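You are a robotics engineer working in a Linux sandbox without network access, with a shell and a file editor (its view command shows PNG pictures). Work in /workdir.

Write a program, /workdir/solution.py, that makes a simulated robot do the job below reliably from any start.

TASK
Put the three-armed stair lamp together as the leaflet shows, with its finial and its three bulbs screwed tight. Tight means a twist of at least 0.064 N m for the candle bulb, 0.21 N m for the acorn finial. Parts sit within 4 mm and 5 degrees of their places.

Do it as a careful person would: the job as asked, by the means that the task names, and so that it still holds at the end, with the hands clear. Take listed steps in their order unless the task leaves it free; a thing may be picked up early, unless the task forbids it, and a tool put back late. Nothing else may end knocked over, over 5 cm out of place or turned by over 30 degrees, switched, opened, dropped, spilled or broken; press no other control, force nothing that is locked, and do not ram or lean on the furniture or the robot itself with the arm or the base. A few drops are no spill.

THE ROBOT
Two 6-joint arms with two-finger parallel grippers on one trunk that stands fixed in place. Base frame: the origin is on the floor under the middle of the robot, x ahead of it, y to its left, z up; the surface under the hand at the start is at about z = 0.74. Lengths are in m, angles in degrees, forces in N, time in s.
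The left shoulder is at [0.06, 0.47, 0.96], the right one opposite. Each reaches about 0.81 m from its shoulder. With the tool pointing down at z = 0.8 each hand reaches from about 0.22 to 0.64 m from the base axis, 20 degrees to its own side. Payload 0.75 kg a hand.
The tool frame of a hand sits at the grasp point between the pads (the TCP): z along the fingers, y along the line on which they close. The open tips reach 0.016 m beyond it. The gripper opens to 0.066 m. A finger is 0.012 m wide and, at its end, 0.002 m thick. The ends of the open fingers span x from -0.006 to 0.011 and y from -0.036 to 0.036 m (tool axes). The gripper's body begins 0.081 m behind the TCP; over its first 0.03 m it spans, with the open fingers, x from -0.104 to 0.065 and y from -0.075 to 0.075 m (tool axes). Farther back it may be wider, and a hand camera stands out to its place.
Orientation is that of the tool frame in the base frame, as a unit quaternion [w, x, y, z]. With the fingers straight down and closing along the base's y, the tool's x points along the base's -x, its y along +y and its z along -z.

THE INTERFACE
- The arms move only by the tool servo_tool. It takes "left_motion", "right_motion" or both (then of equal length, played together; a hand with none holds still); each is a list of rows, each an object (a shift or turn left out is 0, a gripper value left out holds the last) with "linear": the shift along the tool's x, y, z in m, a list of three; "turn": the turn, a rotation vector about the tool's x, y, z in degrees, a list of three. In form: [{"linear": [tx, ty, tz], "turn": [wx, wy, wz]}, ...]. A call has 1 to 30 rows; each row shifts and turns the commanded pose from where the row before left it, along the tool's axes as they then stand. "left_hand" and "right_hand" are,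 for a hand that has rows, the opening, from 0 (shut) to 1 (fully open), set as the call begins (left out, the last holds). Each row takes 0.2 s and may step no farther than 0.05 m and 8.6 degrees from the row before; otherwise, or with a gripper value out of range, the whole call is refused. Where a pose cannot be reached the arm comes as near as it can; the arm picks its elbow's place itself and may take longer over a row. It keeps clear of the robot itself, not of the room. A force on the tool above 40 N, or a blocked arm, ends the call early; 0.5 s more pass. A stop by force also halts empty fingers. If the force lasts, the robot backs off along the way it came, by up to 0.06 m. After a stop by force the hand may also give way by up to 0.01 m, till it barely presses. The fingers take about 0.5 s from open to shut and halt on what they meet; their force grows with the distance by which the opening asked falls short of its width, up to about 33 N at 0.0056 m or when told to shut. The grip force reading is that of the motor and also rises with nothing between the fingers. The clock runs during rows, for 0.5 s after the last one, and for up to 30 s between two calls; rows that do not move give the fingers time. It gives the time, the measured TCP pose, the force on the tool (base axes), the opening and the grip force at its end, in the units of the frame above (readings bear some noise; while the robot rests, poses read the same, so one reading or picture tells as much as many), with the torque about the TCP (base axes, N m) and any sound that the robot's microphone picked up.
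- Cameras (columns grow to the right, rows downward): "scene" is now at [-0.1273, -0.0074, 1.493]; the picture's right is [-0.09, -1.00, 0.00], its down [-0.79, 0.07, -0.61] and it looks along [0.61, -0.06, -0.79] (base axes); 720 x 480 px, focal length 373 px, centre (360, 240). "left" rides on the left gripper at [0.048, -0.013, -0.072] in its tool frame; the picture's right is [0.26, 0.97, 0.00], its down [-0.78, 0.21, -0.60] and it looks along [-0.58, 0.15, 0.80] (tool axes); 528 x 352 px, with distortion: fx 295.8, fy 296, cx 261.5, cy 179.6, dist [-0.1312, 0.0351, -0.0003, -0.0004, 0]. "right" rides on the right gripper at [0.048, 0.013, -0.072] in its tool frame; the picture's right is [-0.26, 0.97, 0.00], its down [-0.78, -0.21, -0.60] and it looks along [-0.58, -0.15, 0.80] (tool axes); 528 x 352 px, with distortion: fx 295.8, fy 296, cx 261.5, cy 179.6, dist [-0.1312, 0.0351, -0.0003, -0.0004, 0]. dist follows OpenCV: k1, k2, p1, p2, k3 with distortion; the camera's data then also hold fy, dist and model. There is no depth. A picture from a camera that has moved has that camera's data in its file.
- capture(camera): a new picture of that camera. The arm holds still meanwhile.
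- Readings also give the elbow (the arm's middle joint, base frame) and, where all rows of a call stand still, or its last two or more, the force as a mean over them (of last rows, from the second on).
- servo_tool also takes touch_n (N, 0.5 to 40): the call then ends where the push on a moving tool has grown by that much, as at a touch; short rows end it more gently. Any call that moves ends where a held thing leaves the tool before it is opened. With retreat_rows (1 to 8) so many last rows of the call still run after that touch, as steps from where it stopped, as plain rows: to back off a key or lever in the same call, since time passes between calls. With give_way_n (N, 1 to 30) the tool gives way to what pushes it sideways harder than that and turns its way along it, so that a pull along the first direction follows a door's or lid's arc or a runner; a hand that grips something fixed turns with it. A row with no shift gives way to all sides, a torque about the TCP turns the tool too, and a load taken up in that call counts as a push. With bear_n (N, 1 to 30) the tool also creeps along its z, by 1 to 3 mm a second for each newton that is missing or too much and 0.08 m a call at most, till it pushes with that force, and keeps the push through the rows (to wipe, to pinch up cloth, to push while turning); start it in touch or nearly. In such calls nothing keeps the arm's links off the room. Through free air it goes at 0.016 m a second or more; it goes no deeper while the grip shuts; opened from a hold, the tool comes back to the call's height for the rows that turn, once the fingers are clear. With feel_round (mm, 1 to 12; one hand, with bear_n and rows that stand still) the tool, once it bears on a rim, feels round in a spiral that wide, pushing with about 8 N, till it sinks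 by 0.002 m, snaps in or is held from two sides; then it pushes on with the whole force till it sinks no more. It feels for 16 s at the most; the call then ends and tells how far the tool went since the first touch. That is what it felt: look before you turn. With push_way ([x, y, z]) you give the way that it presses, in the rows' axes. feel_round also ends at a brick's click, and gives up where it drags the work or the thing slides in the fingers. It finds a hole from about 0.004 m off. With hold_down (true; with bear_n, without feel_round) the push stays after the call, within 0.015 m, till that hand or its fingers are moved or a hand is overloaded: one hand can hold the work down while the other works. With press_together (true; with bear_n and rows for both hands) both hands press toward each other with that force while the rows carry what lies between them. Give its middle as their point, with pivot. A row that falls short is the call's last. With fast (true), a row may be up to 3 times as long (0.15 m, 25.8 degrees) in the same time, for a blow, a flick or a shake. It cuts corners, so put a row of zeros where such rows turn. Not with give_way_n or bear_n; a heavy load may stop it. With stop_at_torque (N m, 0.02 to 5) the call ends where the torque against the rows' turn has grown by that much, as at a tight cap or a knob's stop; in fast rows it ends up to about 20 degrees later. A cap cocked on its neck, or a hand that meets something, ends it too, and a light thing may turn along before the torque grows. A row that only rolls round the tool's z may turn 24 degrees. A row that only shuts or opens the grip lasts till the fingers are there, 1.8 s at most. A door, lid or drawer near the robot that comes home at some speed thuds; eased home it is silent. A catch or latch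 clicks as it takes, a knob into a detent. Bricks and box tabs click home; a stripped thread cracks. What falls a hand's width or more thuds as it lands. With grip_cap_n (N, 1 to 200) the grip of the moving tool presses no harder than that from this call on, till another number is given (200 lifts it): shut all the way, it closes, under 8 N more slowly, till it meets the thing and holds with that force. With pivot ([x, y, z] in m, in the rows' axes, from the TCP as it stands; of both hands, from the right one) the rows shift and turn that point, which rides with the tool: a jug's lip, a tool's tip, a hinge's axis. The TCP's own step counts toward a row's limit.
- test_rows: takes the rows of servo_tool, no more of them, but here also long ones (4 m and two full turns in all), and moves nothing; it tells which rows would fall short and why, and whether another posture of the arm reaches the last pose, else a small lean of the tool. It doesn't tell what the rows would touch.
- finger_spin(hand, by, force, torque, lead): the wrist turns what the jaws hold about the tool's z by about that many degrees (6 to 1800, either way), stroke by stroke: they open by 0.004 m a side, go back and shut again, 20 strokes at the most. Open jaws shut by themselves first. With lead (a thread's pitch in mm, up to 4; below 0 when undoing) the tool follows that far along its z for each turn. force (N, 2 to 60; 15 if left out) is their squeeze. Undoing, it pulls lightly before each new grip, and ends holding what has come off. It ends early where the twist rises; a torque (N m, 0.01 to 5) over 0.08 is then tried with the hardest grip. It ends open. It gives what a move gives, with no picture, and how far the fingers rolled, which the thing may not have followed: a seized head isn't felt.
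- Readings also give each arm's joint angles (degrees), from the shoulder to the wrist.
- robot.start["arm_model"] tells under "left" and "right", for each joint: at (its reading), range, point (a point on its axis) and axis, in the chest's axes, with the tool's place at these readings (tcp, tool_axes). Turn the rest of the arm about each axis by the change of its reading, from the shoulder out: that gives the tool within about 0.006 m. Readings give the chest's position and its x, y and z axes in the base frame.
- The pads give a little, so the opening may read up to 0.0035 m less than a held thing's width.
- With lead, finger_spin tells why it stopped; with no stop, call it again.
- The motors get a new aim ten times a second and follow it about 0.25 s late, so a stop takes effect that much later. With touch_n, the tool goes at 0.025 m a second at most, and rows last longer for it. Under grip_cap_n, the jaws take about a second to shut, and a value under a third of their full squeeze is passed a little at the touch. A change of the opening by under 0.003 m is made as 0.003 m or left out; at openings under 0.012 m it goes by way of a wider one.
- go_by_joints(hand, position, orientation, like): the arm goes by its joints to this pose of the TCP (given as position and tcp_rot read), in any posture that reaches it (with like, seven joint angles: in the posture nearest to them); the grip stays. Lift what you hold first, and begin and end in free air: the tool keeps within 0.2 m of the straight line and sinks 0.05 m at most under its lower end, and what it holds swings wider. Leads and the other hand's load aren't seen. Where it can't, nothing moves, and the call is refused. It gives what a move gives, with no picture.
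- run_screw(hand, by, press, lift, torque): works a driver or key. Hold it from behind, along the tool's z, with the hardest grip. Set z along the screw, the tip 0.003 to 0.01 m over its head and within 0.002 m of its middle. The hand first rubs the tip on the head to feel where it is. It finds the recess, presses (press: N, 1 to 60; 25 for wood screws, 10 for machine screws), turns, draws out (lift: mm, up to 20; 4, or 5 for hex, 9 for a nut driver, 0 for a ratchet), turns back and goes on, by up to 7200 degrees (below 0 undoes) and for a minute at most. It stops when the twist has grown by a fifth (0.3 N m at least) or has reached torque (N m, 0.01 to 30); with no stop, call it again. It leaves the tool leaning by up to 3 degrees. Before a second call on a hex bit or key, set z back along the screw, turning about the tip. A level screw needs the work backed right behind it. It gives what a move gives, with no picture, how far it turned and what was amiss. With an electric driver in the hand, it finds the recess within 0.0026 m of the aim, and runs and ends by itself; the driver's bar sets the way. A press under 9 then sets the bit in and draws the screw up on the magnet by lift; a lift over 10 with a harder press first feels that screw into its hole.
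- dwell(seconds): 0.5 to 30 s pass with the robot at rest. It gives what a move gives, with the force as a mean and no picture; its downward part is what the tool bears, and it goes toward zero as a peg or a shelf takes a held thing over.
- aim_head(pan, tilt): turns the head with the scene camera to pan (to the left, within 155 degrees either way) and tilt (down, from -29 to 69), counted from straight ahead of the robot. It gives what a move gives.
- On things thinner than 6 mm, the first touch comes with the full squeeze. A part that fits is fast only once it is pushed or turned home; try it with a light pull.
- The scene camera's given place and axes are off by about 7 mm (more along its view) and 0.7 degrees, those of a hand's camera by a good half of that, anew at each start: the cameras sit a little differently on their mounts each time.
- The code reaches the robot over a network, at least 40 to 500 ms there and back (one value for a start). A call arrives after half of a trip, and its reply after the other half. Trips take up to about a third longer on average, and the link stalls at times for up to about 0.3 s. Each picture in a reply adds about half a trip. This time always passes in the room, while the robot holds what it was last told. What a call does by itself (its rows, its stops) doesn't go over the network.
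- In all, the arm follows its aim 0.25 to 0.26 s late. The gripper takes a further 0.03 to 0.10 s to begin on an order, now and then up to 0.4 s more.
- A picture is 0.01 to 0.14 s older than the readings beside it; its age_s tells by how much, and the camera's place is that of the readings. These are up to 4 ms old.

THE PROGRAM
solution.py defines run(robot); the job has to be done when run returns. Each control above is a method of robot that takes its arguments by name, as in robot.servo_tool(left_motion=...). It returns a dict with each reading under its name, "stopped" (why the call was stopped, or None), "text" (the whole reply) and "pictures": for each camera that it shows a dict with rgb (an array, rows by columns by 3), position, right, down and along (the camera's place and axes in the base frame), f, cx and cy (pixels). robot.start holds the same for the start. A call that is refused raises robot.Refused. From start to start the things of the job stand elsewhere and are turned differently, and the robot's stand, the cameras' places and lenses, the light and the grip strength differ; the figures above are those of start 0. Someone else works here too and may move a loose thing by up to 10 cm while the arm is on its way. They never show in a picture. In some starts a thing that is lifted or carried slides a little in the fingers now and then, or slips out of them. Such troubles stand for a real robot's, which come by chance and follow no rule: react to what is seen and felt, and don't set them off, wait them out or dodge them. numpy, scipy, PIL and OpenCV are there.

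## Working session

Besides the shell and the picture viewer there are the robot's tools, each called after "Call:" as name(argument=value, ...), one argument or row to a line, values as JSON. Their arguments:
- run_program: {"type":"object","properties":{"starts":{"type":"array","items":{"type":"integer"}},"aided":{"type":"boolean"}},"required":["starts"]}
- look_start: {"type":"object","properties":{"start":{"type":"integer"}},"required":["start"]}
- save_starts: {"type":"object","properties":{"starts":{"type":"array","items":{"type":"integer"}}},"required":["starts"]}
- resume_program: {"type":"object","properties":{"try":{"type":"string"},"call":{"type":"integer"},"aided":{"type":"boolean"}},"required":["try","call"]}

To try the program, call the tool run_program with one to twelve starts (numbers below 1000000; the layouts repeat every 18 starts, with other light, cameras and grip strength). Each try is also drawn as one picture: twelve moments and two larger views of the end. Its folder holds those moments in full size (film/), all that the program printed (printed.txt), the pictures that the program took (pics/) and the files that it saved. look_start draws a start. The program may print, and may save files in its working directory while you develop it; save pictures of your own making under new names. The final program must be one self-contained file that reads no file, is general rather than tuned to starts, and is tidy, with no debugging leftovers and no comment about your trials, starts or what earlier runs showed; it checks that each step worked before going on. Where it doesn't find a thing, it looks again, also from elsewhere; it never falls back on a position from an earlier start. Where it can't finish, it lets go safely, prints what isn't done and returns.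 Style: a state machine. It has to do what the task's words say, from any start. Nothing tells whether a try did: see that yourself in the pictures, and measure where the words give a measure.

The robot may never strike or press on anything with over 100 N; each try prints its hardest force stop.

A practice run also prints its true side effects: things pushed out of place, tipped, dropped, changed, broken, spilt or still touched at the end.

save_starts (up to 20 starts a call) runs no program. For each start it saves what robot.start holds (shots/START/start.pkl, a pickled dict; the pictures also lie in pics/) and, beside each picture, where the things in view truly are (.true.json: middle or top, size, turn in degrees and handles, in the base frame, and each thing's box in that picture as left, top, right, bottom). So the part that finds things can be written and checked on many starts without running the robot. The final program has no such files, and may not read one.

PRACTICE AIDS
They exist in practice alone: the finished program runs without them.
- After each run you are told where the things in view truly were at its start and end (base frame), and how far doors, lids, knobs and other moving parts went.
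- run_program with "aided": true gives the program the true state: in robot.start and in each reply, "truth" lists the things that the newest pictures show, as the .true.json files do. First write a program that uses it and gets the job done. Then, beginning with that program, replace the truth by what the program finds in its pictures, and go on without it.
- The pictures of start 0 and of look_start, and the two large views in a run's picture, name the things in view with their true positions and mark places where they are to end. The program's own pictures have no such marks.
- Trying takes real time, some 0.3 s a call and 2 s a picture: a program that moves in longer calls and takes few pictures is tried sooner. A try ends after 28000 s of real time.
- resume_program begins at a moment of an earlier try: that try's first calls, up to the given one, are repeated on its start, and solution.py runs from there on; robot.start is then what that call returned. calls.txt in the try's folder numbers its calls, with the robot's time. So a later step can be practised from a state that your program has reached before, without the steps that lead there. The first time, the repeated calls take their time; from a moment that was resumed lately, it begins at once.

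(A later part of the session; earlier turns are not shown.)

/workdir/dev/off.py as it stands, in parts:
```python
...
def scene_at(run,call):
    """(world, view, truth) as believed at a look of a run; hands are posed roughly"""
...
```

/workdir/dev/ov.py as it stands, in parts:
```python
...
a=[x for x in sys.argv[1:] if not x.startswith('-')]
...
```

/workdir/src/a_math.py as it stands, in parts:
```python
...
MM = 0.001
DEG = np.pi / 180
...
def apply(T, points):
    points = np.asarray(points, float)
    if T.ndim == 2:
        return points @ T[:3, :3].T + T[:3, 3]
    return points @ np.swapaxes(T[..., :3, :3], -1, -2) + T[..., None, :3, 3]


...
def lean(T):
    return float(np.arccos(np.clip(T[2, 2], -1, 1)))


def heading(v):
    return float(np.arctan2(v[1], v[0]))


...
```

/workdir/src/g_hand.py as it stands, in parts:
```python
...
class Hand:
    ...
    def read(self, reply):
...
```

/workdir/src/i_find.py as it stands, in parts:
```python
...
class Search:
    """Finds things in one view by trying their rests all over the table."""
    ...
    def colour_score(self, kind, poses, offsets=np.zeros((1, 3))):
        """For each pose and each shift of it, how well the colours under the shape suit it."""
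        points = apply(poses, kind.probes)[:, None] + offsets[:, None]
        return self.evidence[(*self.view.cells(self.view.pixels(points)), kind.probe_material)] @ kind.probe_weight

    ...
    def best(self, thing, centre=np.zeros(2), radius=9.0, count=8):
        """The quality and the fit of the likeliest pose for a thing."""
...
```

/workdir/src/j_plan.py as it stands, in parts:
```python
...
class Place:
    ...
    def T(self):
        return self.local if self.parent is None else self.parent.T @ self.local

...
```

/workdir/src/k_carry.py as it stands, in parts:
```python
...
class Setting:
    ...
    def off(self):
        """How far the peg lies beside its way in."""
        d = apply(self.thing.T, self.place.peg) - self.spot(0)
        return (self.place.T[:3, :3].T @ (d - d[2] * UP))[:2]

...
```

Call:
run_program(
  starts=[59,60,62,65,68,69],
  aided=true,
)

```text
start 59: the program ran to its end; ended at 1445 s after 835 calls; force stops 0; side effects: none; picture: runs/022_start59/film.png
truly, at the start (base frame, m): lamp foot middle [0.506, 0.113, 0.834], turned 178.0 degrees; lamp arm middle [0.343, 0.5, 0.771], turned -71.0 degrees; fluted shade middle [0.553, -0.227, 0.78], turned 77.0 degrees; lamp arm middle [0.493, 0.5, 0.771], turned 180.0 degrees; fluted shade middle [0.335, -0.338, 0.78], turned -90.0 degrees; lamp arm middle [0.359, 0.277, 0.771], turned 90.0 degrees; fluted shade middle [0.665, -0.246, 0.78], turned -138.0 degrees; hub cover middle [0.321, 0.147, 0.754], turned 170.0 degrees; turned column middle [0.389, 0.369, 0.77], turned 85.0 degrees; candle bulb middle [0.348, -0.245, 0.753], turned 157.0 degrees; candle bulb middle [0.409, -0.022, 0.753], turned 159.0 degrees; candle bulb middle [0.554, -0.358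, 0.753], turned 33.0 degrees; acorn finial middle [0.318, -0.099, 0.754], turned 56.0 degrees; bulb holder middle [0.44, -0.2, 0.75], turned -90.0 degrees; arm holder middle [0.489, 0.35, 0.757], turned -90.0 degrees; leaflet middle [0.701, 0.109, 0.873], turned -90.0 degrees
truly, at the end (base frame, m): lamp foot middle [0.353, 0.145, 0.834], turned -176.0 degrees; lamp arm middle [0.358, 0.071, 0.825], turned -86.0 degrees; fluted shade middle [0.553, -0.227, 0.78], turned 77.0 degrees; lamp arm middle [0.414, 0.186, 0.825], turned 34.0 degrees; fluted shade middle [0.335, -0.338, 0.78], turned -90.0 degrees; lamp arm middle [0.287, 0.177, 0.825], turned 154.0 degrees; fluted shade middle [0.665, -0.246, 0.78], turned -138.0 degrees; hub cover middle [0.353, 0.146, 0.842], turned 177.0 degrees; turned column middle [0.353, 0.145, 0.886], turned 57.0 degrees; candle bulb middle [0.348, -0.245, 0.753], turned 157.0 degrees; candle bulb middle [0.364, -0.153, 0.753], turned 56.0 degrees; candle bulb middle [0.554, -0.358, 0.753], turned 33.0 degrees; acorn finial middle [0.353, 0.145, 0.935], turned 161.0 degrees; arm holder middle [0.489, 0.35, 0.757], turned -90.0 degrees; bulb holder middle [0.44, -0.2, 0.75], turned -90.0 degrees
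Setback: the arm does not show in the fingers as it should.
Setback: the arm does not show in the fingers as it should.
Setback: the arm does not show in the fingers as it should.
Setback: the arm does not show in the fingers as it should.
Setback: the arm does not show in the fingers as it should.
Setback: the arm does not show in the fingers as it should.
Setback: the left hand has run into something.
Setback: the left hand was stopped: stopped in row 5 (left hand): the held thing left the tool; the commanded pose is now the measured one.
Not done: shade, shade, shade, bulb, bulb, bulb, finial.

start 60: the program ran to its end; ended at 789 s after 569 calls; force stops 0; side effects: none; picture: runs/022_start60/film.png
truly, at the start (base frame, m): lamp foot middle [0.492, -0.005, 0.834], turned -99.0 degrees; lamp arm middle [0.416, 0.457, 0.759], turned -101.0 degrees; fluted shade middle [0.58, -0.196, 0.78], turned 145.0 degrees; lamp arm middle [0.585, 0.418, 0.771], turned 168.0 degrees; fluted shade middle [0.339, -0.21, 0.78], turned -61.0 degrees; lamp arm middle [0.514, 0.215, 0.785], turned 2.0 degrees; fluted shade middle [0.478, -0.452, 0.78], turned -169.0 degrees; hub cover middle [0.365, 0.249, 0.754], turned -149.0 degrees; turned column middle [0.307, 0.388, 0.77], turned 160.0 degrees; candle bulb middle [0.323, -0.365, 0.753], turned 103.0 degrees; candle bulb middle [0.534, -0.321, 0.753], turned -10.0 degrees; candle bulb middle [0.334, -0.037, 0.753], turned -89.0 degrees; acorn finial middle [0.331, 0.1, 0.754], turned 144.0 degrees; bulb holder middle [0.44, -0.25, 0.75], turned -90.0 degrees; arm holder middle [0.506, 0.295, 0.757], turned -88.0 degrees; leaflet middle [0.693, 0.131, 0.873], turned -89.0 degrees
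truly, at the end (base frame, m): lamp foot middle [0.333, 0.093, 0.834], turned -104.0 degrees; lamp arm middle [0.405, 0.075, 0.823], turned -14.0 degrees; fluted shade middle [0.58, -0.196, 0.78], turned 145.0 degrees; lamp arm middle [0.313, 0.164, 0.823], turned 106.0 degrees; fluted shade middle [0.339, -0.21, 0.78], turned -61.0 degrees; lamp arm middle [0.282, 0.039, 0.823], turned -134.0 degrees; fluted shade middle [0.478, -0.452, 0.78], turned -169.0 degrees; hub cover middle [0.333, 0.093, 0.842], turned 176.0 degrees; turned column middle [0.334, 0.093, 0.886], turned 114.0 degrees; candle bulb middle [0.323, -0.365, 0.753], turned 103.0 degrees; candle bulb middle [0.534, -0.321, 0.753], turned -10.0 degrees; candle bulb middle [0.355, -0.456, 0.753], turned -67.0 degrees; acorn finial middle [0.308, -0.107, 0.754], turned 50.0 degrees; arm holder middle [0.504, 0.295, 0.757], turned -88.0 degrees; bulb holder middle [0.44, -0.25, 0.75], turned -90.0 degrees
Setback: the finial does not show in the fingers as it should.
Setback: the left hand has run into something.
Setback: the left hand has run into something.
Setback: the finial does not show in the fingers as it should.
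Setback: the finial does not show in the fingers as it should.
Setback: the finial does not show in the fingers as it should.
Setback: the finial does not show in the fingers as it should.
Setback: the finial does not show in the fingers as it should.
Setback: the finial does not show in the fingers as it should.
Not done: shade, shade, shade, bulb, bulb, bulb, finial.

start 62: the program ran to its end; ended at 2342 s after 1462 calls; force stops 0; side effects: none; picture: runs/022_start62/film.png
truly, at the start (base frame, m): lamp foot middle [0.435, 0.135, 0.834], turned 19.0 degrees; lamp arm middle [0.537, 0.522, 0.763], turned -33.0 degrees; fluted shade middle [0.301, -0.3, 0.78], turned 53.0 degrees; lamp arm middle [0.457, 0.431, 0.785], turned -6.0 degrees; fluted shade middle [0.43, -0.363, 0.78], turned -46.0 degrees; lamp arm middle [0.449, 0.352, 0.785], turned -6.0 degrees; fluted shade middle [0.585, -0.209, 0.78], turned -167.0 degrees; hub cover middle [0.286, 0.31, 0.754], turned -52.0 degrees; turned column middle [0.306, 0.501, 0.77], turned 174.0 degrees; candle bulb middle [0.478, -0.206, 0.753], turned 137.0 degrees; candle bulb middle [0.411, -0.28, 0.753], turned -77.0 degrees; candle bulb middle [0.27, 0.052, 0.753], turned 135.0 degrees; acorn finial middle [0.308, -0.166, 0.754], turned 39.0 degrees; bulb holder middle [0.39, -0.15, 0.75], turned -90.0 degrees; leaflet middle [0.654, 0.13, 0.873], turned -90.0 degrees; arm holder middle [0.451, 0.432, 0.757], turned -96.0 degrees
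truly, at the end (base frame, m): lamp foot middle [0.359, 0.122, 0.834], turned 18.0 degrees; lamp arm middle [0.337, 0.192, 0.825], turned 108.0 degrees; fluted shade middle [0.301, -0.3, 0.78], turned 53.0 degrees; lamp arm middle [0.431, 0.106, 0.825], turned -12.0 degrees; fluted shade middle [0.43, -0.363, 0.78], turned -46.0 degrees; lamp arm middle [0.309, 0.067, 0.825], turned -132.0 degrees; fluted shade middle [0.585, -0.209, 0.78], turned -167.0 degrees; hub cover middle [0.359, 0.122, 0.842], turned -70.0 degrees; turned column middle [0.359, 0.122, 0.886], turned 130.0 degrees; candle bulb middle [0.478, -0.206, 0.753], turned 137.0 degrees; candle bulb middle [0.411, -0.28, 0.753], turned -77.0 degrees; candle bulb middle [0.5, -0.108, 0.753], turned 128.0 degrees; acorn finial middle [0.359, 0.122, 0.935], turned 148.0 degrees; arm holder middle [0.45, 0.432, 0.757], turned -96.0 degrees; bulb holder middle [0.39, -0.15, 0.75], turned -90.0 degrees
Setback: the foot is not where it was.
Setback: the finial does not take its thread.
Setback: the left hand has run into something.
Setback: the left hand was stopped: stopped in row 2 (left hand): the held thing left the tool; the commanded pose is now the measured one.
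Setback: the finial does not take its thread.
Setback: the left hand was stopped: stopped in row 7 (left hand): the held thing left the tool; the commanded pose is now the measured one.
Setback: the left hand has run into something.
Setback: the fingers did not close on the finial as they should.
Not done: shade, shade, shade, bulb, bulb, bulb, finial.

start 65: the program ran to its end; ended at 238 s after 165 calls; force stops 0; side effects: none; picture: runs/022_start65/film.png
truly, at the start (base frame, m): lamp foot middle [0.413, 0.089, 0.834], turned 88.0 degrees; lamp arm middle [0.495, 0.467, 0.763], turned -72.0 degrees; fluted shade middle [0.358, -0.08, 0.78], turned 3.0 degrees; lamp arm middle [0.507, 0.318, 0.785], turned -1.0 degrees; fluted shade middle [0.554, -0.215, 0.78], turned 153.0 degrees; lamp arm middle [0.505, 0.238, 0.785], turned -1.0 degrees; fluted shade middle [0.348, -0.42, 0.78], turned 53.0 degrees; hub cover middle [0.353, 0.274, 0.754], turned -93.0 degrees; turned column middle [0.294, 0.093, 0.77], turned -70.0 degrees; candle bulb middle [0.484, -0.02, 0.753], turned -102.0 degrees; candle bulb middle [0.457, -0.069, 0.753], turned 138.0 degrees; candle bulb middle [0.735, -0.26, 0.753], turned 132.0 degrees; acorn finial middle [0.355, -0.202, 0.754], turned 28.0 degrees; bulb holder middle [0.44, -0.25, 0.75], turned -90.0 degrees; arm holder middle [0.501, 0.318, 0.757], turned -91.0 degrees
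truly, at the end (base frame, m): lamp foot middle [0.413, 0.089, 0.834], turned 88.0 degrees; lamp arm middle [0.495, 0.467, 0.763], turned -72.0 degrees; fluted shade middle [0.358, -0.08, 0.78], turned 3.0 degrees; lamp arm middle [0.507, 0.318, 0.785], turned -1.0 degrees; fluted shade middle [0.554, -0.215, 0.78], turned 153.0 degrees; lamp arm middle [0.505, 0.238, 0.785], turned -1.0 degrees; fluted shade middle [0.348, -0.42, 0.78], turned 53.0 degrees; hub cover middle [0.329, 0.414, 0.754], turned -81.0 degrees; turned column middle [0.537, -0.11, 0.77], turned -98.0 degrees; candle bulb middle [0.312, -0.287, 0.753], turned 128.0 degrees; candle bulb middle [0.457, -0.069, 0.753], turned 138.0 degrees; candle bulb middle [0.735, -0.26, 0.753], turned 132.0 degrees; acorn finial middle [0.355, -0.202, 0.754], turned 28.0 degrees; arm holder middle [0.501, 0.318, 0.757], turned -91.0 degrees; bulb holder middle [0.44, -0.25, 0.75], turned -90.0 degrees
Setback: there is no way to move the bulb.
Setback: there is no way to move the bulb.
Setback: there is no way to move the bulb.
Setback: there is no way to move the bulb.
Setback: there is no way to move the bulb.
Setback: there is no way to move the bulb.
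Setback: there is no way to move the bulb.
Setback: there is no way to move the bulb.
Not done: shade, shade, shade, arm, arm, arm, cover, bulb, bulb, bulb, column, finial.

start 68: the program ran to its end; ended at 1389 s after 834 calls; force stops 0; side effects: none; picture: runs/022_start68/film.png
truly, at the start (base frame, m): lamp foot middle [0.476, -0.004, 0.834], turned 156.0 degrees; lamp arm middle [0.522, 0.422, 0.771], turned 166.0 degrees; fluted shade middle [0.524, -0.15, 0.78], turned -123.0 degrees; lamp arm middle [0.514, 0.291, 0.785], turned -3.0 degrees; fluted shade middle [0.523, -0.308, 0.78], turned -3.0 degrees; lamp arm middle [0.519, 0.201, 0.765], turned 133.0 degrees; fluted shade middle [0.346, -0.181, 0.78], turned -178.0 degrees; hub cover middle [0.348, 0.252, 0.754], turned 81.0 degrees; turned column middle [0.329, 0.427, 0.77], turned 95.0 degrees; candle bulb middle [0.72, -0.294, 0.753], turned -75.0 degrees; candle bulb middle [0.315, 0.061, 0.753], turned -146.0 degrees; candle bulb middle [0.333, -0.331, 0.753], turned 114.0 degrees; acorn finial middle [0.585, -0.228, 0.754], turned -31.0 degrees; arm holder middle [0.509, 0.291, 0.757], turned -93.0 degrees; bulb holder middle [0.44, -0.25, 0.75], turned -90.0 degrees; leaflet middle [0.701, 0.022, 0.873], turned -90.0 degrees
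truly, at the end (base frame, m): lamp foot middle [0.324, 0.055, 0.834], turned 144.0 degrees; lamp arm middle [0.294, 0.122, 0.823], turned 114.0 degrees; fluted shade middle [0.524, -0.15, 0.78], turned -123.0 degrees; lamp arm middle [0.281, -0.005, 0.823], turned -126.0 degrees; fluted shade middle [0.523, -0.308, 0.78], turned -3.0 degrees; lamp arm middle [0.398, 0.047, 0.823], turned -6.0 degrees; fluted shade middle [0.346, -0.181, 0.78], turned -178.0 degrees; hub cover middle [0.324, 0.055, 0.842], turned 58.0 degrees; turned column middle [0.324, 0.054, 0.886], turned 65.0 degrees; candle bulb middle [0.72, -0.294, 0.753], turned -75.0 degrees; candle bulb middle [0.301, 0.35, 0.753], turned 56.0 degrees; candle bulb middle [0.333, -0.331, 0.753], turned 114.0 degrees; acorn finial middle [0.404, 0.245, 0.754], turned 162.0 degrees; bulb holder middle [0.44, -0.25, 0.75], turned -90.0 degrees; arm holder middle [0.507, 0.291, 0.757], turned -93.0 degrees
Setback: the arm does not find its way in.
Setback: the arm does not find its way in.
Setback: the left hand has run into something.
Setback: the arm is not where it was.
Setback: the right hand was stopped: stopped in row 6 (right hand): the held thing left the tool; the commanded pose is now the measured one.
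Setback: the finial does not find its way in.
Setback: the finial does not find its way in.
Setback: the finial does not sit in its place.
Not done: shade, shade, shade, bulb, bulb, bulb, finial.

start 69: the program ran to its end; ended at 862 s after 517 calls; force stops 0; side effects: none; picture: runs/022_start69/film.png
truly, at the start (base frame, m): lamp foot middle [0.446, 0.074, 0.834], turned 4.0 degrees; lamp arm middle [0.316, 0.454, 0.771], turned -10.0 degrees; fluted shade middle [0.308, -0.09, 0.78], turned 114.0 degrees; lamp arm middle [0.45, 0.342, 0.785], turned 0.0 degrees; fluted shade middle [0.267, -0.307, 0.78], turned -42.0 degrees; lamp arm middle [0.453, 0.17, 0.759], turned 174.0 degrees; fluted shade middle [0.623, -0.351, 0.78], turned 56.0 degrees; hub cover middle [0.268, 0.2, 0.754], turned -171.0 degrees; turned column middle [0.456, 0.567, 0.77], turned 90.0 degrees; candle bulb middle [0.45, -0.046, 0.753], turned -109.0 degrees; candle bulb middle [0.579, -0.201, 0.753], turned -20.0 degrees; candle bulb middle [0.41, -0.374, 0.753], turned -109.0 degrees; acorn finial middle [0.382, -0.046, 0.754], turned -99.0 degrees; bulb holder middle [0.39, -0.2, 0.75], turned -90.0 degrees; leaflet middle [0.654, 0.08, 0.873], turned -90.0 degrees; arm holder middle [0.444, 0.342, 0.757], turned -90.0 degrees
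truly, at the end (base frame, m): lamp foot middle [0.318, 0.09, 0.834], turned -5.0 degrees; lamp arm middle [0.25, 0.059, 0.824], turned -155.0 degrees; fluted shade middle [0.483, -0.138, 0.78], turned 99.0 degrees; lamp arm middle [0.325, 0.163, 0.823], turned 85.0 degrees; fluted shade middle [0.267, -0.307, 0.78], turned -42.0 degrees; lamp arm middle [0.368, 0.051, 0.795], turned -32.0 degrees; fluted shade middle [0.623, -0.351, 0.78], turned 56.0 degrees; hub cover middle [0.289, 0.369, 0.754], turned -156.0 degrees; turned column middle [0.456, 0.567, 0.77], turned 90.0 degrees; candle bulb middle [0.45, -0.046, 0.753], turned -109.0 degrees; candle bulb middle [0.579, -0.201, 0.753], turned -20.0 degrees; candle bulb middle [0.41, -0.374, 0.753], turned -109.0 degrees; acorn finial middle [0.301, -0.194, 0.754], turned 135.0 degrees; arm holder middle [0.444, 0.343, 0.757], turned -90.0 degrees; bulb holder middle [0.39, -0.2, 0.75], turned -90.0 degrees
Setback: the left hand was stopped: stopped in row 6 (left hand): the held thing left the tool; the commanded pose is now the measured one.
Setback: the arm is not where it was.
Setback: the arm does not find its way in.
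Setback: the left arm cannot follow that path.
Setback: the left arm cannot follow that path.
Setback: the left arm cannot follow that path.
Setback: the left arm cannot follow that path.
Setback: the left arm cannot follow that path.
Not done: shade, shade, shade, arm, cover, bulb, bulb, bulb, column, finial.
```

```bash
cd /workdir && python3 dev/brief.py 022_start59 022_start60 022_start62 | cut -c1-420
```

```text
== 022_start59 835
56 site [340. 140.] cost 15.18 False ['arm', 'cover']
56 cover 10 r p30 y60 c0.31 ->None(525,-65) c0.31 relT  lean 0/0
87 site [340. 140.] cost 9.7 False ['arm']
87 arm 8 l p5 y180 c0.03 ->arm holder(525,352) c0.6 relT [-0.28 2.72 3.06] lean 2/4
134 site [340. 140.] cost 7.19 False []
134 foot 3 l p-30 y180 c0.51 relT  lean 0/0
162 site [339.31 140.97] cost 1.88 True ['bulb']
162 bulb 11 r p-90 y180 c0.71 ->None(386,-129) c0.43 relT  lean 89/86
193 site [338.94 141.14] cost 1.89 True []
193 arm 7 l p25 y180 c0.58 ->foot(238,182) c1.64 !!217 the arm does not show in the fingers as it should ->foot(238,182) c2.56 !!232 the arm does not show in the fingers as it should ->None(348,467) c2.34 !!242 the arm does not show in the fingers as it should ->None(348,467) c2.1 !!246 the arm does not show in the fingers as it should ->None(625,460) c0.68 !!253 the arm does not show in the fingers as it should ->No
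270 site [339.17 141.34] cost 1.9 True []
270 arm 8 l p25 y180 c0.9 ->foot(238,182) c1.32 relF [-0.08 1.69 11.12] lean 0/2
313 arm 8 l p10 y180 c0.37 push [2.16 -1.78 1.68]
328 arm 9 l p20 y180 c1.12 ->foot(426,207) c2.82 relF [-0.75 0.5 12.66] lean 1/2
364 arm 9 l p10 y180 c0.45 push [3.19 -1.17 1.38]
381 arm 7 l p-75 y285 c0.36 ->None(393,28) c1.59 relF  lean 56/57
418 arm 7 l p-45 y270 c0.31 ->None(393,28) c0.57 relT  lean 56/57
450 arm 7 l p20 y180 c6.92 ->foot(355,33) c5.28 relF [-0.62 -0.29 13.02] lean 0/2
511 arm 7 l p15 y180 c0.79 push [0.7 -1.26 1.35]
528 cover 10 r p38 y45 c0.7 ->foot(339,142) c1.07 relT [0.37 0.34 1.17] lean 0/0
577 column 14 l p0 y345 c0.0 ->foot(339,141) c0.0 relT [0.04 0.52 1.32] lean 0/0
619 finial 15 r p90 y0 c0.34 ->None(287,-67) c0.41 relT  lean 90/90
648 finial 15 r p52 y0 c1.0 ->foot(339,142) c1.41 relT [-0.38 0.49 8.76] lean 1/0
684 finial 15 l p0 y45 c0.17 tw [0.3 0.24 0.2 0.18] tw [-0. 0.03 0.07 0.13] !!775 the left hand has run into something
778 finial 15 l p0 y30 c0.29 tw [0.27 0.04 0.06 0.12] tw [0.28 0.03 0.11 0.25] tw [-0.01 0.16 0.22 0.19] !!830 the left hand was stopped: stopped in row 5 (left hand): the h
== 022_start60 569
49 site [330. 90.] cost 16.32 False ['cover', 'bulb', 'finial']
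49 cover 10 l p0 y330 c0.0 ->None(375,340) c0.0 relT  lean 0/0
79 site [330. 90.] cost 10.83 False ['bulb', 'finial']
79 finial 15 l p0 y345 c0.14 !!89 the finial does not show in the fingers as it should ->None(300,325) c0.2 relT  lean 17/90
107 site [330. 90.] cost 8.32 False ['bulb']
107 bulb 11 r p-90 y180 c0.58 ->None(382,-455) c0.4 relT  lean 86/86
138 site [330. 90.] cost 5.82 False []
138 foot 3 r p30 y60 c0.3 relT  lean 0/0
176 site [329.1 92.55] cost 0.77 True []
176 arm 7 l p25 y180 c0.22 ->foot(300,197) c1.53 relF [-0.41 0.1 10.41] lean 0/2
217 arm 7 l p10 y180 c0.36 push [1.32 -2.46 1.47]
235 arm 9 l p25 y180 c1.19 ->foot(253,14) c1.31 relF [-0.51 0.22 9.68] lean 0/2
286 arm 9 l p10 y180 c0.46 push [2.37 -2.41 1.78]
303 arm 8 l p-60 y60 c0.3 ->None(447,7) c0.35 relT  lean 56/57
332 arm 8 l p20 y180 c5.71 !!341 the left hand has run into something
344 arm 8 l p10 y180 c4.94 ->arm holder(542,298) c2.87 relT [1.48 0.74 0.88] lean 3/3
376 arm 8 l p20 y180 c1.05 ->foot(435,65) c2.51 relT [0.2 1.77 9.38] lean 1/2
405 arm 8 l p10 y180 c0.74 push [-0.21 0.55 1.55]
420 cover 10 l p-15 y315 c0.07 ->foot(328,94) c0.44 relT [-0.08 -0.41 0.91] lean 1/0
464 column 14 l p0 y345 c0.0 ->foot(328,95) c0.0 relT [0.76 -0.06 0.72] lean 0/0
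505 finial 15 l p8 y285 c0.7 !!513 the left hand has run into something
516 finial 15 l p22 y0 c1.21 !!528 the finial does not show in the fingers as it should ->foot(328,95) c0.41 !!535 the finial does not show in the fingers as it should ->None(525,130) c1.1 !!541 the finial does not show in the fingers as it should ->None(297,319) c2.1 !!546 the finial does not show in the fingers as it should ->None(525,130) c0.86 !!552 the finial does not show in the fingers as it should ->None(285,
== 022_start62 1462
55 site [330. 110.] cost 9.97 False ['bulb']
55 bulb 13 r p-82 y180 c0.77 ->None(536,-84) c0.5 relT  lean 89/86
85 site [330. 110.] cost 4.48 False []
85 foot 3 l p-30 y255 c0.43 !!92 the foot is not where it was
101 site [340. 110.] cost 7.47 False []
101 foot 3 l p30 y15 c0.79 relT  lean 0/0
123 site [340.93 112.41] cost -0.14 True []
123 arm 8 l p-35 y0 c0.96 ->foot(262,37) c1.88 relT [0.86 0.17 -1.87] lean 1/2
156 arm 8 l p10 y180 c0.47 push [0.65 -1.75 1.68]
176 arm 7 l p-30 y0 c0.86 ->foot(445,81) c2.24 relT [1.44 0.22 -3.23] lean 1/2
219 arm 7 l p10 y180 c0.56 push [2.8 -2.76 2.22]
237 arm 9 l p-60 y285 c0.16 ->None(484,263) c0.06 relT  lean 56/57
267 arm 9 l p-52 y270 c0.01 ->None(484,263) c0.01 relT  lean 56/57
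294 arm 9 l p-52 y270 c0.01 ->None(484,263) c0.01 relT  lean 56/57
321 arm 9 l p20 y180 c6.59 ->foot(316,218) c3.54 relT [0.91 0.47 8.09] lean 3/2
381 arm 9 l p10 y180 c0.36 push [1.56 -2.84 1.26]
399 cover 10 l p0 y315 c0.0 ->foot(341,112) c0.69 relT [0.4 -0.33 0.75] lean 0/0
441 column 14 l p0 y0 c0.0 ->foot(343,112) c0.0 relT [0.71 -0.62 1.07] lean 1/0
478 finial 15 r p52 y0 c0.81 ->foot(342,112) c1.42 relT [-0.33 -0.53 8.83] lean 1/0
528 finial 15 l p0 y105 c0.18 tw [0.05 0.07 0.09 0.13] tw [0.29 0.25 0.03 0.12] tw [0.23 0.05 0.19 0.13] tw [0.04 0.13 0.24 0.13] tw [0.2 0.04 0.09 0.23] tw [0.25 0.23 0.11 0.07] tw [0.24 0.24 0.18 0.16] tw [0.22 0.05 0.11 0.28] tw [-0. 0.14 0.13 0.03] tw [0.26 0.27 0.1 0.23] tw [0.07 0.1 0.16 0.14] tw [0.22 0.06 0.09 0.17] !!755 the finial does not take its thread
758 finial 15 l p0 y90 c0.64 tw [0.21 0.05 0.11 0.27] tw [0.24 0.02 0.16 0.26] tw [0.21 0.05 0.1 0.19] tw [0.01 0.05 0.05 0.05] tw [0.24 0.05 0.1 0.17] tw [0.06 0.03 0.11 0.07] tw [0.02 0.07 0.04 0.05] !!852 the left hand has run into something
855 finial 15 l p0 y105 c0.4 tw [0.07 0.03 0.04 0.09] !!886 the left hand was stopped: stopped in row 2 (left hand): the h
889 finial 15 l p0 y120 c0.28 tw [-0.01 0.01 0.06 0.05] tw [0.12 0.1 0.19 0.06] tw [0.26 0.14 0.09 0.02] tw [0.05 0.06 0.07 0.08] tw [0.31 0.2 0.17 0.12] tw [0.31 0.18 0.18 0.09] tw [0.27 0.14 0.17 0.09] tw [0.3 0.2 0.17 0.08] tw [0.3 0.32 0.24 0.11] tw [0.3 0.17 0.13 0.11] tw [0.3 0.21 0.16 0.07] tw [0.27 0.17 0.12 0.03] tw [0.3 0.2 0.14 0.05] tw [0.28 0.24 0.16 0.26] tw [0.3 0.18 0.17 0.03] tw [0.29 0.23 0.13 0.17]
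1128 finial 15 l p-22 y15 c0.26 !!1139 the left hand was stopped: stopped in row 7 (left hand): the h
1145 finial 15 l p0 y105 c0.52 tw [0.23 0.25 0.17 0.12] tw [0.28 0.26 0.15 0.06] tw [0.29 0.25 0.2 0.06] tw [0.25 0.2 0.09 0.13] tw [0.25 0.08 0.12 0.26] tw [0.26 0.2 0.14 0.09] tw [0.24 0.22 0.08 0.08] tw [0.26 0.06 0.1 0.23] tw [0.21 0.03 0.17 0.18] tw [0.25 0.21 0.14 0.02] tw [0.05 0.05 0.06 0.07] !!1292 the left hand has run into something
1295 finial 15 l p0 y105 c0.37 tw [0.2 0.21 0.13 0.05] tw [0.2 0.23 0.16 0.01] tw [0.32 0.28 0.19 0.06] tw [0.3 0.22 0.1 0.21] tw [0.31 0.23 0.21 0.08] tw [0.27 0.21 0.12 0.09] tw [0.25 0.04 0.11 0.17] tw [0.21 0.18 0.14 0.03] tw [0.28 0.24 0.15 0.06] tw [0.26 0.23 0.19 0.1 ] tw [0.19 0.21 0.17 0.12] tw [0.05 0.04 0. 0.06] !!1457 the fingers did not close on the finial as they should
```

```bash
cd /workdir && python3 dev/lg.py 022_start59 684 780 | cut -c1-230 | head -70; sed -n 1,30p dev/lg.py
```

```text
684 STATE choose_job
684 STATE fasten
684 take finial 15 left pitch 0.0 yaw 45.0 cost 0.17 [ 50.64  16.31  89.36  -1.47  72.09 136.73]
695 settled [ 0.1   0.11 -0.13 -0.14 -0.03  0.2 ]
699 start [-0.91  0.35 -0.05] [-0.24 -0.15  8.78] [ 50.63  16.49  89.61  -1.5   72.07 142.96]
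700 grip 28.0 28.6
702 stroke 0.79 0.06 [-1.5  3.   0.4] [([0.342, 0.141, 0.943], -131.0, 0, [0.924, 0.962])]
705 start [ 0.54 -0.25 -0.97] [-0.08 -0.04  7.28] [ 50.76  16.84  89.1   -1.7   72.33 142.54]
706 grip 28.0 28.6
708 stroke 1.59 0.08 [ 0.2  0.7 -0.3] [([0.342, 0.141, 0.942], -57.0, 0, [0.923, 0.961])]
713 start [ 0.75 -0.15 -0.95] [-0.04 -0.01  6.37] [ 50.72  16.91  89.21  -1.51  72.15 142.79]
714 grip 28.0 28.6
716 stroke 2.38 0.1 [ 3.5 -5.3  1.1] [([0.342, 0.141, 0.941], 20.0, 0, [0.922, 0.96])]
722 start [ 0.54 -0.84 -1.08] [-0.07 -0.05  5.37] [ 50.6   16.77  89.6   -1.43  71.5  143.34]
723 grip 28.0 28.6
725 stroke 3.17 0.09 [ 0.7 -0.8 -0.5] [([0.342, 0.141, 0.94], 92.0, 0, [0.921, 0.959])]
728 start [ 0.88  0.16 -0.57] [-0.04 -0.02  4.38] [ 50.75  16.76  89.93  -1.5   71.14 142.78]
729 grip 27.6 28.6
731 stroke 3.97 0.06 [1.4 1.2 0.8] [([0.342, 0.141, 0.939], 167.0, 0, [0.92, 0.958])]
735 start [ 0.72  0.48 -0.53] [-0.06 -0.06  3.4 ] [ 50.78  16.85  89.97  -1.54  71.19 143.02]
736 grip 28.3 28.6
738 stroke 4.76 0.08 [ 4.1 -2.9  0.4] [([0.342, 0.141, 0.938], -120.0, 0, [0.919, 0.957])]
744 start [-0.27  0.43 -1.41] [-0.04  0.02  2.34] [ 50.7   16.87  89.97  -1.5   71.44 143.05]
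745 grip 28.3 28.6
747 stroke 5.55 0.07 [-2.1  0.8 -1.3] [([0.342, 0.141, 0.937], -45.0, 0, [0.918, 0.956])]
752 start [-0.55 -0.12  0.17] [-0.02  0.03  1.43] [ 50.61  17.26  89.9   -1.48  71.47 143.85]
753 grip 28.3 28.6
754 stop the left hand was stopped: stopped in row 30 (left hand): the torque grew by the amount asked; the commanded pose is now the measured one 241.88
759 twists [0.3  0.24 0.2  0.18]
759 stroke 6.29 0.18 [-1.8  3.6  0.6] [([0.342, 0.141, 0.936], 27.0, 0, [0.917, 0.955])]
764 start [0.32 0.54 0.9 ] [-0.03 -0.07  0.42] [ 50.69  16.89  90.72  -1.33  70.23 143.12]
765 grip 28.0 28.6
766 stop the left hand was stopped: stopped in row 12 (left hand): the held thing left the tool; the commanded pose is now the measured one 96.09
771 twists [-0.    0.03  0.07  0.13]
771 stroke 6.62 0.13 [-4.2  4.7  3.9] [([0.342, 0.141, 0.935], 167.0, 0, [0.916, 0.954])]
775 TROUBLE the left hand has run into something
775 STATE recover
778 STATE choose_job
778 STATE fasten
778 take finial 15 left pitch 0.0 yaw 30.0 cost 0.29 [ 50.65  16.71  90.35  -1.49  70.74 121.77]
# lg.py RUN [from [to]] [-f] [-c]: prints notes ; -f fits too ; -c calls too
import sys,pickle,glob,numpy as np
np.set_printoptions(precision=2,suppress=True,linewidth=220)
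a=[x for x in sys.argv[1:] if not x.startswith('-')]
d=glob.glob(f'/workdir/runs/*{a[0]}')[-1]; L=pickle.load(open(d+'/log.pkl','rb'))
lo=int(a[1]) if len(a)>1 else 0; hi=int(a[2]) if len(a)>2 else 10**6
out=[]
S=np.array([np.pi/180]*3+[1e-3]*3)
for n in L['notes']:
    if not lo<=n[1]<=hi: continue
    if n[0]=='say': out.append((n[1],1,f'{n[1]} {n[2]}'))
    elif n[0]=='fit' and '-f' in sys.argv: out.append((n[1],1,f'{n[1]}   fit {n[3]}#{n[2]} s{n[4]:.2f} n{n[5]} {np.round(n[6]/S,1)} sig {np.round(n[7]/S,1)}'))
if '-c' in sys.argv:
    for i,(name,kw,r) in enumerate(L['calls']):
        if not lo<=i+1<=hi: continue
        if isinstance(r,str): s='REFUSED '+r
        elif name=='capture': s=kw['camera']
        else:
            h=kw.get('hand') or ('left' if 'left_motion' in kw else 'right')
            rows=kw.get(h+'_motion',[])
            s=f"{h} rows{len(rows)} {({k:v for k,v in kw.items() if 'motion' not in k and k not in('hand','position','orientation','like')})} t{r['time']:.0f} p{np.array(r[h+'_position'])*1e3} F{np.array(r[h+'_contact_force'])} M{np.array(r[h+'_moment'])} w{r[h+'_grip_width']*1e3:.1f} g{r[h+'_finger_force']:.0f} {r['stopped'] or ''}"
            if name not in('servo_tool','go_by_joints','dwell','aim_head') or 'sound' in r['text'] or '-t' in sys.argv: s+=' | '+r['text'].split('\n')[0][:400]
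        out.append((i+1,0,f'{i+1} > {name} {s}'))
for o in sorted(out,key=lambda o:o[:2]): print(o[2])
```

```bash
cd /workdir && python3 dev/lg.py 022_start59 752 775 -c | cut -c1-200 | sed 's/stopped in row//; s/servo_tool left//' ; python3 dev/lg.py 022_start62 528 640 | grep -E "stop|stroke|twist" | cut -c1-170 | sed 's/the left hand was stopped: stopped in//; s/the commanded pose is now the measured one//'
```

```text
752 >  rows3 {} t1307 p[341.3 135.1 940.7] F[ 0.6 -0.5 -0.6] M[-0.04  0.02 -0.05] w51.1 g0 
752 start [-0.55 -0.12  0.17] [-0.02  0.03  1.43] [ 50.61  17.26  89.9   -1.48  71.47 143.85]
753 >  rows7 {'left_hand': 0.0, 'grip_cap_n': 24} t1309 p[341.2 135.5 941. ] F[ 2.3 -0.8 -0.5] M[ 0.01 -0.04 -0.02] w28.3 g21 
753 grip 28.3 28.6
754 >  rows30 {'stop_at_torque': 0.21} t1318 p[340.  133.8 941.3] F[ 0.5 -0.7  0.3] M[-0.1  -0.03 -0.15] w28.0 g20  30 (left hand): the torque grew by the amount asked; th
754 stop the left hand was stopped:  30 (left hand): the torque grew by the amount asked; the commanded pose is now the measured one 241.88
755 >  rows3 {} t1320 p[340.1 133.7 941.3] F[-1.8  2.4  2.2] M[0.14 0.06 0.03] w28.0 g20 
756 >  rows2 {} t1321 p[340.1 133.8 941.2] F[-2.2  2.6  3.9] M[0.1  0.07 0.3 ] w28.0 g21 
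757 >  rows2 {} t1322 p[340.5 134.2 941.1] F[-1.2  2.9  1. ] M[ 0.07 -0.01  0.24] w28.3 g22 
758 >  rows2 {} t1323 p[340.7 134.4 941. ] F[-3.1  2.9  0.3] M[0.07 0.04 0.2 ] w28.3 g22 
759 >  rows2 {} t1324 p[341.5 134.5 941. ] F[-1.8  3.6  0.6] M[0.07 0.09 0.18] w28.3 g22 
759 twists [0.3  0.24 0.2  0.18]
759 stroke 6.29 0.18 [-1.8  3.6  0.6] [([0.342, 0.141, 0.936], 27.0, 0, [0.917, 0.955])]
760 >  rows3 {'left_hand': 0.7666666666666666, 'grip_cap_n': 200} t1326 p[341.7 132.4 941.3] F[-0.3  0.2 -0.4] M[ 0.08 -0.01  0.01] w50.4 g0 
761 >  rows13 {} t1330 p[343.  132.2 941.5] F[ 1.4 -0.1  0.3] M[ 0.    0.05 -0.04] w50.4 g0 
762 > capture left
763 >  rows3 {} t1332 p[342.6 131.5 940.5] F[-0.2 -0.2  0.2] M[ 0.02 -0.02  0.05] w50.4 g0 
764 >  rows3 {} t1333 p[340.6 134.1 939.4] F[ 2.1 -3.  -0.7] M[-0.05 -0.04  0.02] w50.4 g0 
764 start [0.32 0.54 0.9 ] [-0.03 -0.07  0.42] [ 50.69  16.89  90.72  -1.33  70.23 143.12]
765 >  rows7 {'left_hand': 0.0, 'grip_cap_n': 24} t1336 p[341.3 134.4 939.3] F[ 3.5 -4.2  0.1] M[ 0.06 -0.02  0.11] w28.0 g21 
765 grip 28.0 28.6
766 >  rows30 {'stop_at_torque': 0.21} t1341 p[331.9 136.  941.7] F[ 0.2 -0.1  2. ] M[ 0.05 -0.06 -0.02] w0.0 g23  12 (left hand): the held thing left the tool; the comman
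766 stop the left hand was stopped:  12 (left hand): the held thing left the tool; the commanded pose is now the measured one 96.09
767 >  rows3 {} t1343 p[331.9 135.9 941.7] F[-0.2  0.   2.2] M[0.09 0.   0.03] w0.0 g23 
768 >  rows2 {} t1344 p[331.5 135.9 941.8] F[ 0.5 -0.7 -0.1] M[ 0.04 -0.01  0.  ] w0.0 g23 
769 >  rows2 {} t1345 p[331.4 136.5 941.8] F[-2.1  1.3  0.9] M[-0.08  0.02  0.03] w0.0 g24 
770 >  rows2 {} t1346 p[331.1 137.4 941.7] F[-1.4  2.8 -0.7] M[-0.11  0.02  0.07] w0.0 g23 
771 >  rows2 {} t1347 p[331.3 138.  942. ] F[-4.2  4.7  3.9] M[-0.03 -0.04  0.13] w0.0 g23 
771 twists [-0.    0.03  0.07  0.13]
771 stroke 6.62 0.13 [-4.2  4.7  3.9] [([0.342, 0.141, 0.935], 167.0, 0, [0.916, 0.954])]
772 >  rows3 {'left_hand': 0.7666666666666666, 'grip_cap_n': 200} t1349 p[332.  135.6 941.9] F[ 0.6 -1.  -0.3] M[ 0.05 -0.04  0.03] w50.8 g0 
773 >  rows7 {} t1351 p[325.4 122.6 945.1] F[ 2.  -9.2 -2.3] M[ 0.04  0.1  -0.28] w51.4 g2 
774 > capture left
775 >  rows3 {} t1354 p[329.5 120.7 942.7] F[-3.3 -5.5  0.3] M[-0.04  0.07 -0.18] w50.4 g0 
775 TROUBLE the left hand has run into something
775 STATE recover
545 stroke 0.79 0.09 [-3.5  3.4  0.5] [([0.331, 0.111, 0.943], -135.0, 0, [0.924, 0.962])]
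554 stroke 1.59 0.05 [ 0.1 -3.1  0.3] [([0.331, 0.111, 0.942], -56.0, 0, [0.923, 0.961])]
562 stroke 2.38 0.06 [ 3.9 -3.7 -0.6] [([0.331, 0.111, 0.941], 20.0, 0, [0.922, 0.96])]
571 stroke 3.17 0.06 [ 2.5 -2.3  0.5] [([0.331, 0.111, 0.94], 93.0, 0, [0.921, 0.959])]
580 stroke 3.96 0.11 [-0.1  0.9 -0.4] [([0.331, 0.111, 0.939], 169.0, 0, [0.92, 0.958])]
588 stroke 4.76 0.09 [-2.6  1.9  0.9] [([0.33, 0.112, 0.938], -121.0, 0, [0.919, 0.957])]
596 stroke 5.55 0.07 [-0.6  2.7 -0.4] [([0.33, 0.111, 0.937], -46.0, 0, [0.918, 0.956])]
605 stroke 6.34 0.04 [ 2.9 -5.1 -0.2] [([0.33, 0.111, 0.936], 28.0, 0, [0.917, 0.955])]
613 stop  row 8 (left hand): the held thing left the tool;  56.81
618 twists [0.05 0.07 0.09 0.13]
618 stroke 6.56 0.13 [-2.7  0.5  3.7] [([0.323, 0.113, 0.935], 157.0, 0, [0.916, 0.954])]
625 stop  row 3 (left hand): the torque grew by the amount asked;  6.84
630 twists [0.29 0.25 0.03 0.12]
630 stroke 6.65 0.12 [-3.2 -0.2 -0.7] [([0.33, 0.111, 0.935], 158.0, 0, [0.916, 0.954])]
636 stop  row 3 (left hand): the torque grew by the amount asked;  13.79
```

```bash
cd /workdir && python3 dev/lg.py 022_start59 193 222 -f | grep -vE "STATE|fit (shade|leaf|bulb|arm h|cover|column|fin)" | cut -c1-200; python3 dev/lg.py 022_start60 79 90 -f | grep -vE "STATE|fit (shade|leaf|bulb|arm|cover|column)" | cut -c1-200; sed -n 1,12p dev/ov.py | cut -c1-200
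```

```text
193   fit foot#3 s0.86 n123 [ 0.3 -0.9 -0.   1.2 -0.2 -0.6] sig [0.1 0.2 0.2 0.7 0.6 0.8]
193   fit arm#7 s0.86 n59 [-0.4 -0.1 -0.1 -0.1  0.2 -0.1] sig [0.3 0.4 0.3 0.7 0.5 1. ]
193   fit arm#8 s0.79 n50 [-0.5  0.2 -0.5  0.6 -1.1 -0.2] sig [0.9 1.  0.6 0.8 0.6 1.3]
193   fit arm#9 s0.76 n48 [-0.   0.3  0.6 -0.   0.1 -0. ] sig [0.5 0.5 0.3 0.8 0.6 1.2]
193 site [338.94 141.14] cost 1.89 True []
193 take arm 7 left pitch 25.0 yaw 180.0 cost 0.58 [  1.55  17.38 134.9  -37.89  40.58 143.87]
199   fit arm#7 s0.80 n99 [ 0.1  0.5 -0.4 -0.5  0.7 -0.7] sig [0.4 0.4 0.3 1.3 0.8 0.7]
201   fit arm#7 s0.75 n131 [ 0.4  0.7 -0.4 -0.1 -0.  -0.4] sig [0.3 0.3 0.3 0.7 0.5 0.6]
202 settled [-0.    0.26 -0.26 -0.21  0.51  0.68]
203 grip 15.4 15.6
205   fit arm#7 s0.80 n116 [ 0.   0.   0.   0.2 -0.1  1.4] sig [0.1 0.1 0.1 0.3 0.6 0.7]
205 in hand [0.   0.26 0.   0.53 0.   1.01] sag [ 0.01  0.12  0.72  0.49 -0.19 -0.63]
205 put arm on foot [238.11 181.99 857.28] cost 1.64 [ 59.1   12.64 121.37 -32.26  26.85  64.72]
216   fit arm#8 s0.69 n170 [ 0.7  2.1 -0.2  1.1 -1.2 -1.8] sig [0.9 0.9 0.5 0.7 0.7 1. ]
216   fit arm#7 s0.47 n117 [-0.  -0.   0.  -0.6 -0.4  0.8] sig [0.1 0.1 0.1 0.4 0.2 0.4]
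216   fit foot#3 s0.91 n372 [-0.1  0.1 -0.2  0.6  0.5  0.5] sig [0.2 0.1 0.3 0.7 0.5 0.6]
217   fit arm#8 s0.70 n174 [ 0.4  0.6  0.1  0.7 -0.2 -0.3] sig [0.5 0.6 0.4 0.5 0.4 0.5]
217   fit arm#7 s0.42 n123 [-0.   0.   0.   0.  -0.2 -3.9] sig [0.1 0.1 0.1 0.4 0.2 0.4]
217   fit foot#3 s0.92 n370 [-0.   0.  -0.1  0.   0.1  0.2] sig [0.1 0.1 0.2 0.3 0.2 0.3]
217 TROUBLE the arm does not show in the fingers as it should
222 put arm on foot [238.5  182.46 857.31] cost 2.56 [ 58.93  12.57 121.44 -32.    26.58  64.32]
79   fit foot#3 s0.90 n117 [ 0.2 -0.4  0.   1.   0.4 -0.8] sig [0.2 0.2 0.3 1.  0.6 1.1]
79   fit finial#15 s0.72 n31 [ 1.2 -0.  -0.2  0.4 -1.1 -0.3] sig [ 3.9  1.8 19.7  0.9  0.8  1.4]
79 site [330.  90.] cost 10.83 False ['bulb', 'finial']
79 take finial 15 left pitch 0.0 yaw 345.0 cost 0.14 [49.38 42.49 83.85  9.7  64.   30.52]
82   fit foot#3 s0.82 n125 [-0.5 -0.9  0.1  1.4  1.2 -0.1] sig [0.2 0.2 0.4 1.1 1.1 1.3]
82   fit finial#15 s0.54 n69 [ 3.4 -2.5 -2.6 -0.6  1.2 -5.2] sig [ 3.9  1.9 19.6  0.8  0.8  1.1]
84   fit finial#15 s0.54 n78 [ 1.5 -0.3 -0.9  0.8  0.9 -4.8] sig [ 3.3  2.  19.7  0.5  0.5  0.9]
85 settled [-0.02 -0.11 -0.24  0.6   0.23  0.57]
86 grip 28.9 28.6
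88   fit finial#15 s0.57 n75 [-1.   1.7  0.3  3.6  0.3 -3.1] sig [ 3.9  2.6 19.8  0.6  0.3  0.9]
89   fit finial#15 s0.58 n78 [-0.6  2.   0.3  3.7  0.4 -3.6] sig [ 3.9  2.6 19.8  0.6  0.3  0.9]
89 TROUBLE the finial does not show in the fingers as it should
90 put finial on None [300. 325. 740.] cost 0.2 [ 29.27  16.62 134.97   2.51  29.69 119.42]
# ov.py RUN calls(list expr) [cols] [scale] [-n no overlay]: pictures with believed edges -> tmp/a.png
import sys,pickle,glob,os
sys.path.insert(0,'/workdir/dev'); from mont import mont
for f in sorted(glob.glob('/workdir/src/[a-e]_*.py')): exec(open(f).read())
a=[x for x in sys.argv[1:] if not x.startswith('-')]
d=glob.glob(f'/workdir/runs/*{a[0]}')[-1]; L=pickle.load(open(d+'/log.pkl','rb'))
want=eval(a[1]); cols=int(a[2]) if len(a)>2 else 2; sc=float(a[3]) if len(a)>3 else 1
kinds=catalogue(); looks={n[1]:n for n in L['notes'] if n[0]=='look'}
ims=[];labs=[]
files=dict(zip([i+1 for i,c in enumerate(L['calls']) if c[0]=='capture'],[f for f in sorted(glob.glob(d+'/pics/*.png'),key=lambda f:int(os.path.basename(f).split('_')[0])) if not os.path.basename(f).s
for c in want:
    if c>len(L['calls']) or L['calls'][c-1][0]!='capture': continue
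```

```bash
cd /workdir && rm -f tmp/a.png && python3 dev/ov.py 022_start59 "[205,216]" 2 1.2 >/dev/null && cp tmp/a.png tmp/b1.png && python3 dev/ov.py 022_start60 "[84,88]" 2 1.2 >/dev/null && python3 -c "
import cv2,numpy as np
cv2.imwrite('tmp/a.png',np.vstack([cv2.imread('tmp/b1.png'),cv2.imread('tmp/a.png')]))"
```

```text
(no output)
```

View /workdir/tmp/a.png

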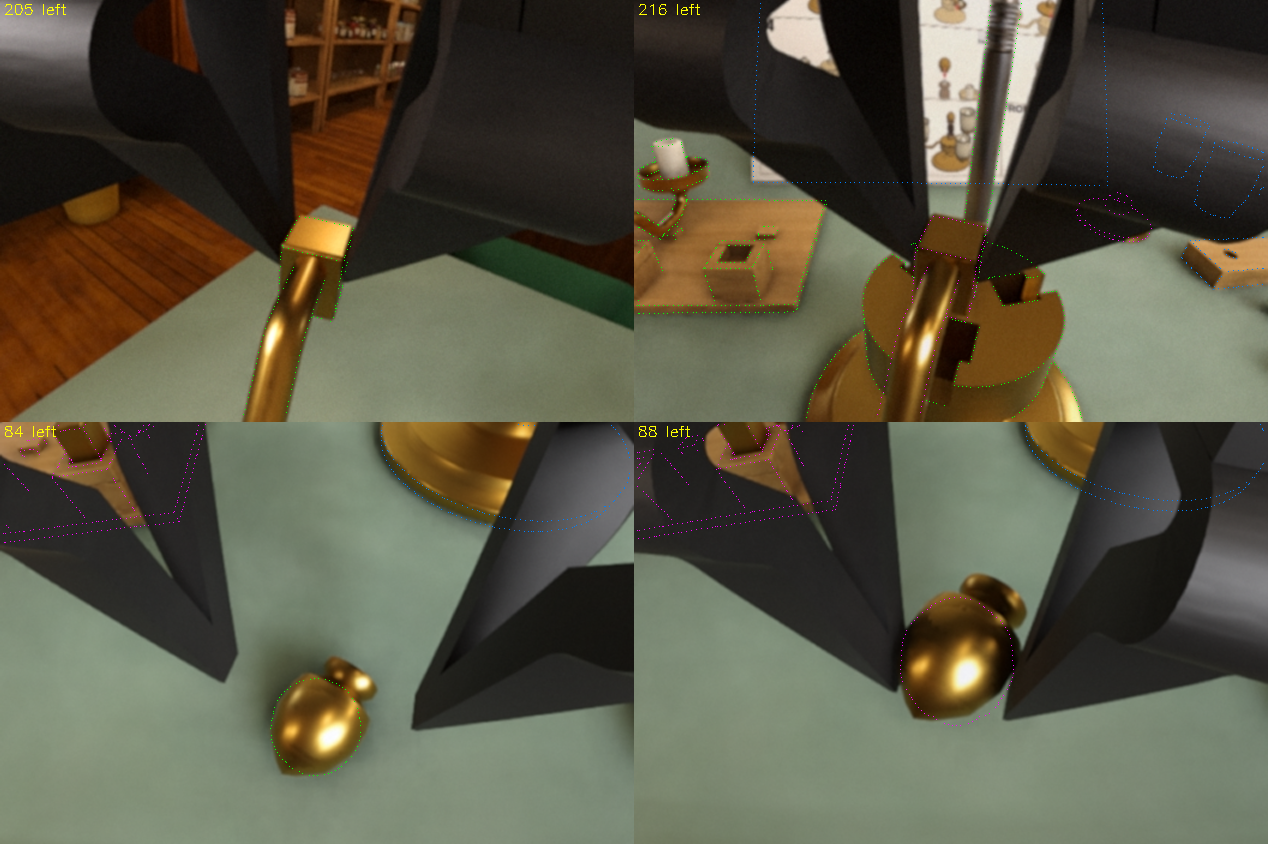

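```bash
cd /workdir && python3 dev/lg.py 022_start60 0 78 -f | grep -E "finial" | cut -c1-150; cat > tmp/f1.py <<'E'
exec(open('/workdir/dev/off.py').read())
run,call,idx=sys.argv[1],int(sys.argv[2]),int(sys.argv[3])
w,v,tr=scene_at(run,call); t=w.things[idx]; t.known=False
s=Search(w,v); where=t.middle
_q=Search.quality
def q(self,kind,fit):
    r=_q(self,kind,fit)
    if fit: print(f'  q {r:.2f} sup {fit.support:.2f} n {fit.edges} lean {lean(fit.T)/DEG:.0f} head {heading(fit.T[:3,2])/DEG:.0f} inside {self.colour_score(kind, fit.T[None])[0, 0]:.2f} sur {fit.surprise:.0f}',(apply(fit.T,kind.shape.centre)/MM).round())
    return r
Search.quality=q
t0=time.time(); s.best(t,where,0.04); print(time.time()-t0)
E
python3 tmp/f1.py 022_start60 82 15
```

```text
4 find finial 15 0.9 [321.51  99.13 758.46]
19   fit finial#15 s0.72 n30 [10.3 -6.3 -0.7 -0.9 -1.2 -0.9] sig [ 5.5  6.7 19.8  1.9  1.5  1.5]
29 find finial 15 0.92 [323.94 104.01 758.21]
49 site [330.  90.] cost 16.32 False ['cover', 'bulb', 'finial']
  q 0.72 sup 0.58 n 66 lean 5 head -133 inside 0.45 sur 1 [325. 102. 758.]
  q 0.63 sup 0.47 n 139 lean 90 head -18 inside 0.43 sur 0 [326. 102. 754.]
  q 0.93 sup 0.82 n 131 lean 88 head 145 inside 0.47 sur 1 [325. 102. 755.]
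  q 0.64 sup 0.45 n 134 lean 84 head -45 inside 0.45 sur 3 [327. 100. 756.]
  q 0.81 sup 0.70 n 115 lean 88 head 147 inside 0.46 sur 12 [325. 102. 755.]
  q 0.49 sup 0.32 n 126 lean 85 head 20 inside 0.33 sur 3 [323. 104. 753.]
  q 0.70 sup 0.58 n 69 lean 3 head -127 inside 0.46 sur 16 [323. 103. 757.]
  q 0.47 sup 0.32 n 139 lean 88 head 28 inside 0.33 sur 5 [323. 104. 755.]
  q 0.80 sup 0.66 n 91 lean 34 head -47 inside 0.48 sur 10 [325. 102. 757.]
0.5603883266448975
```

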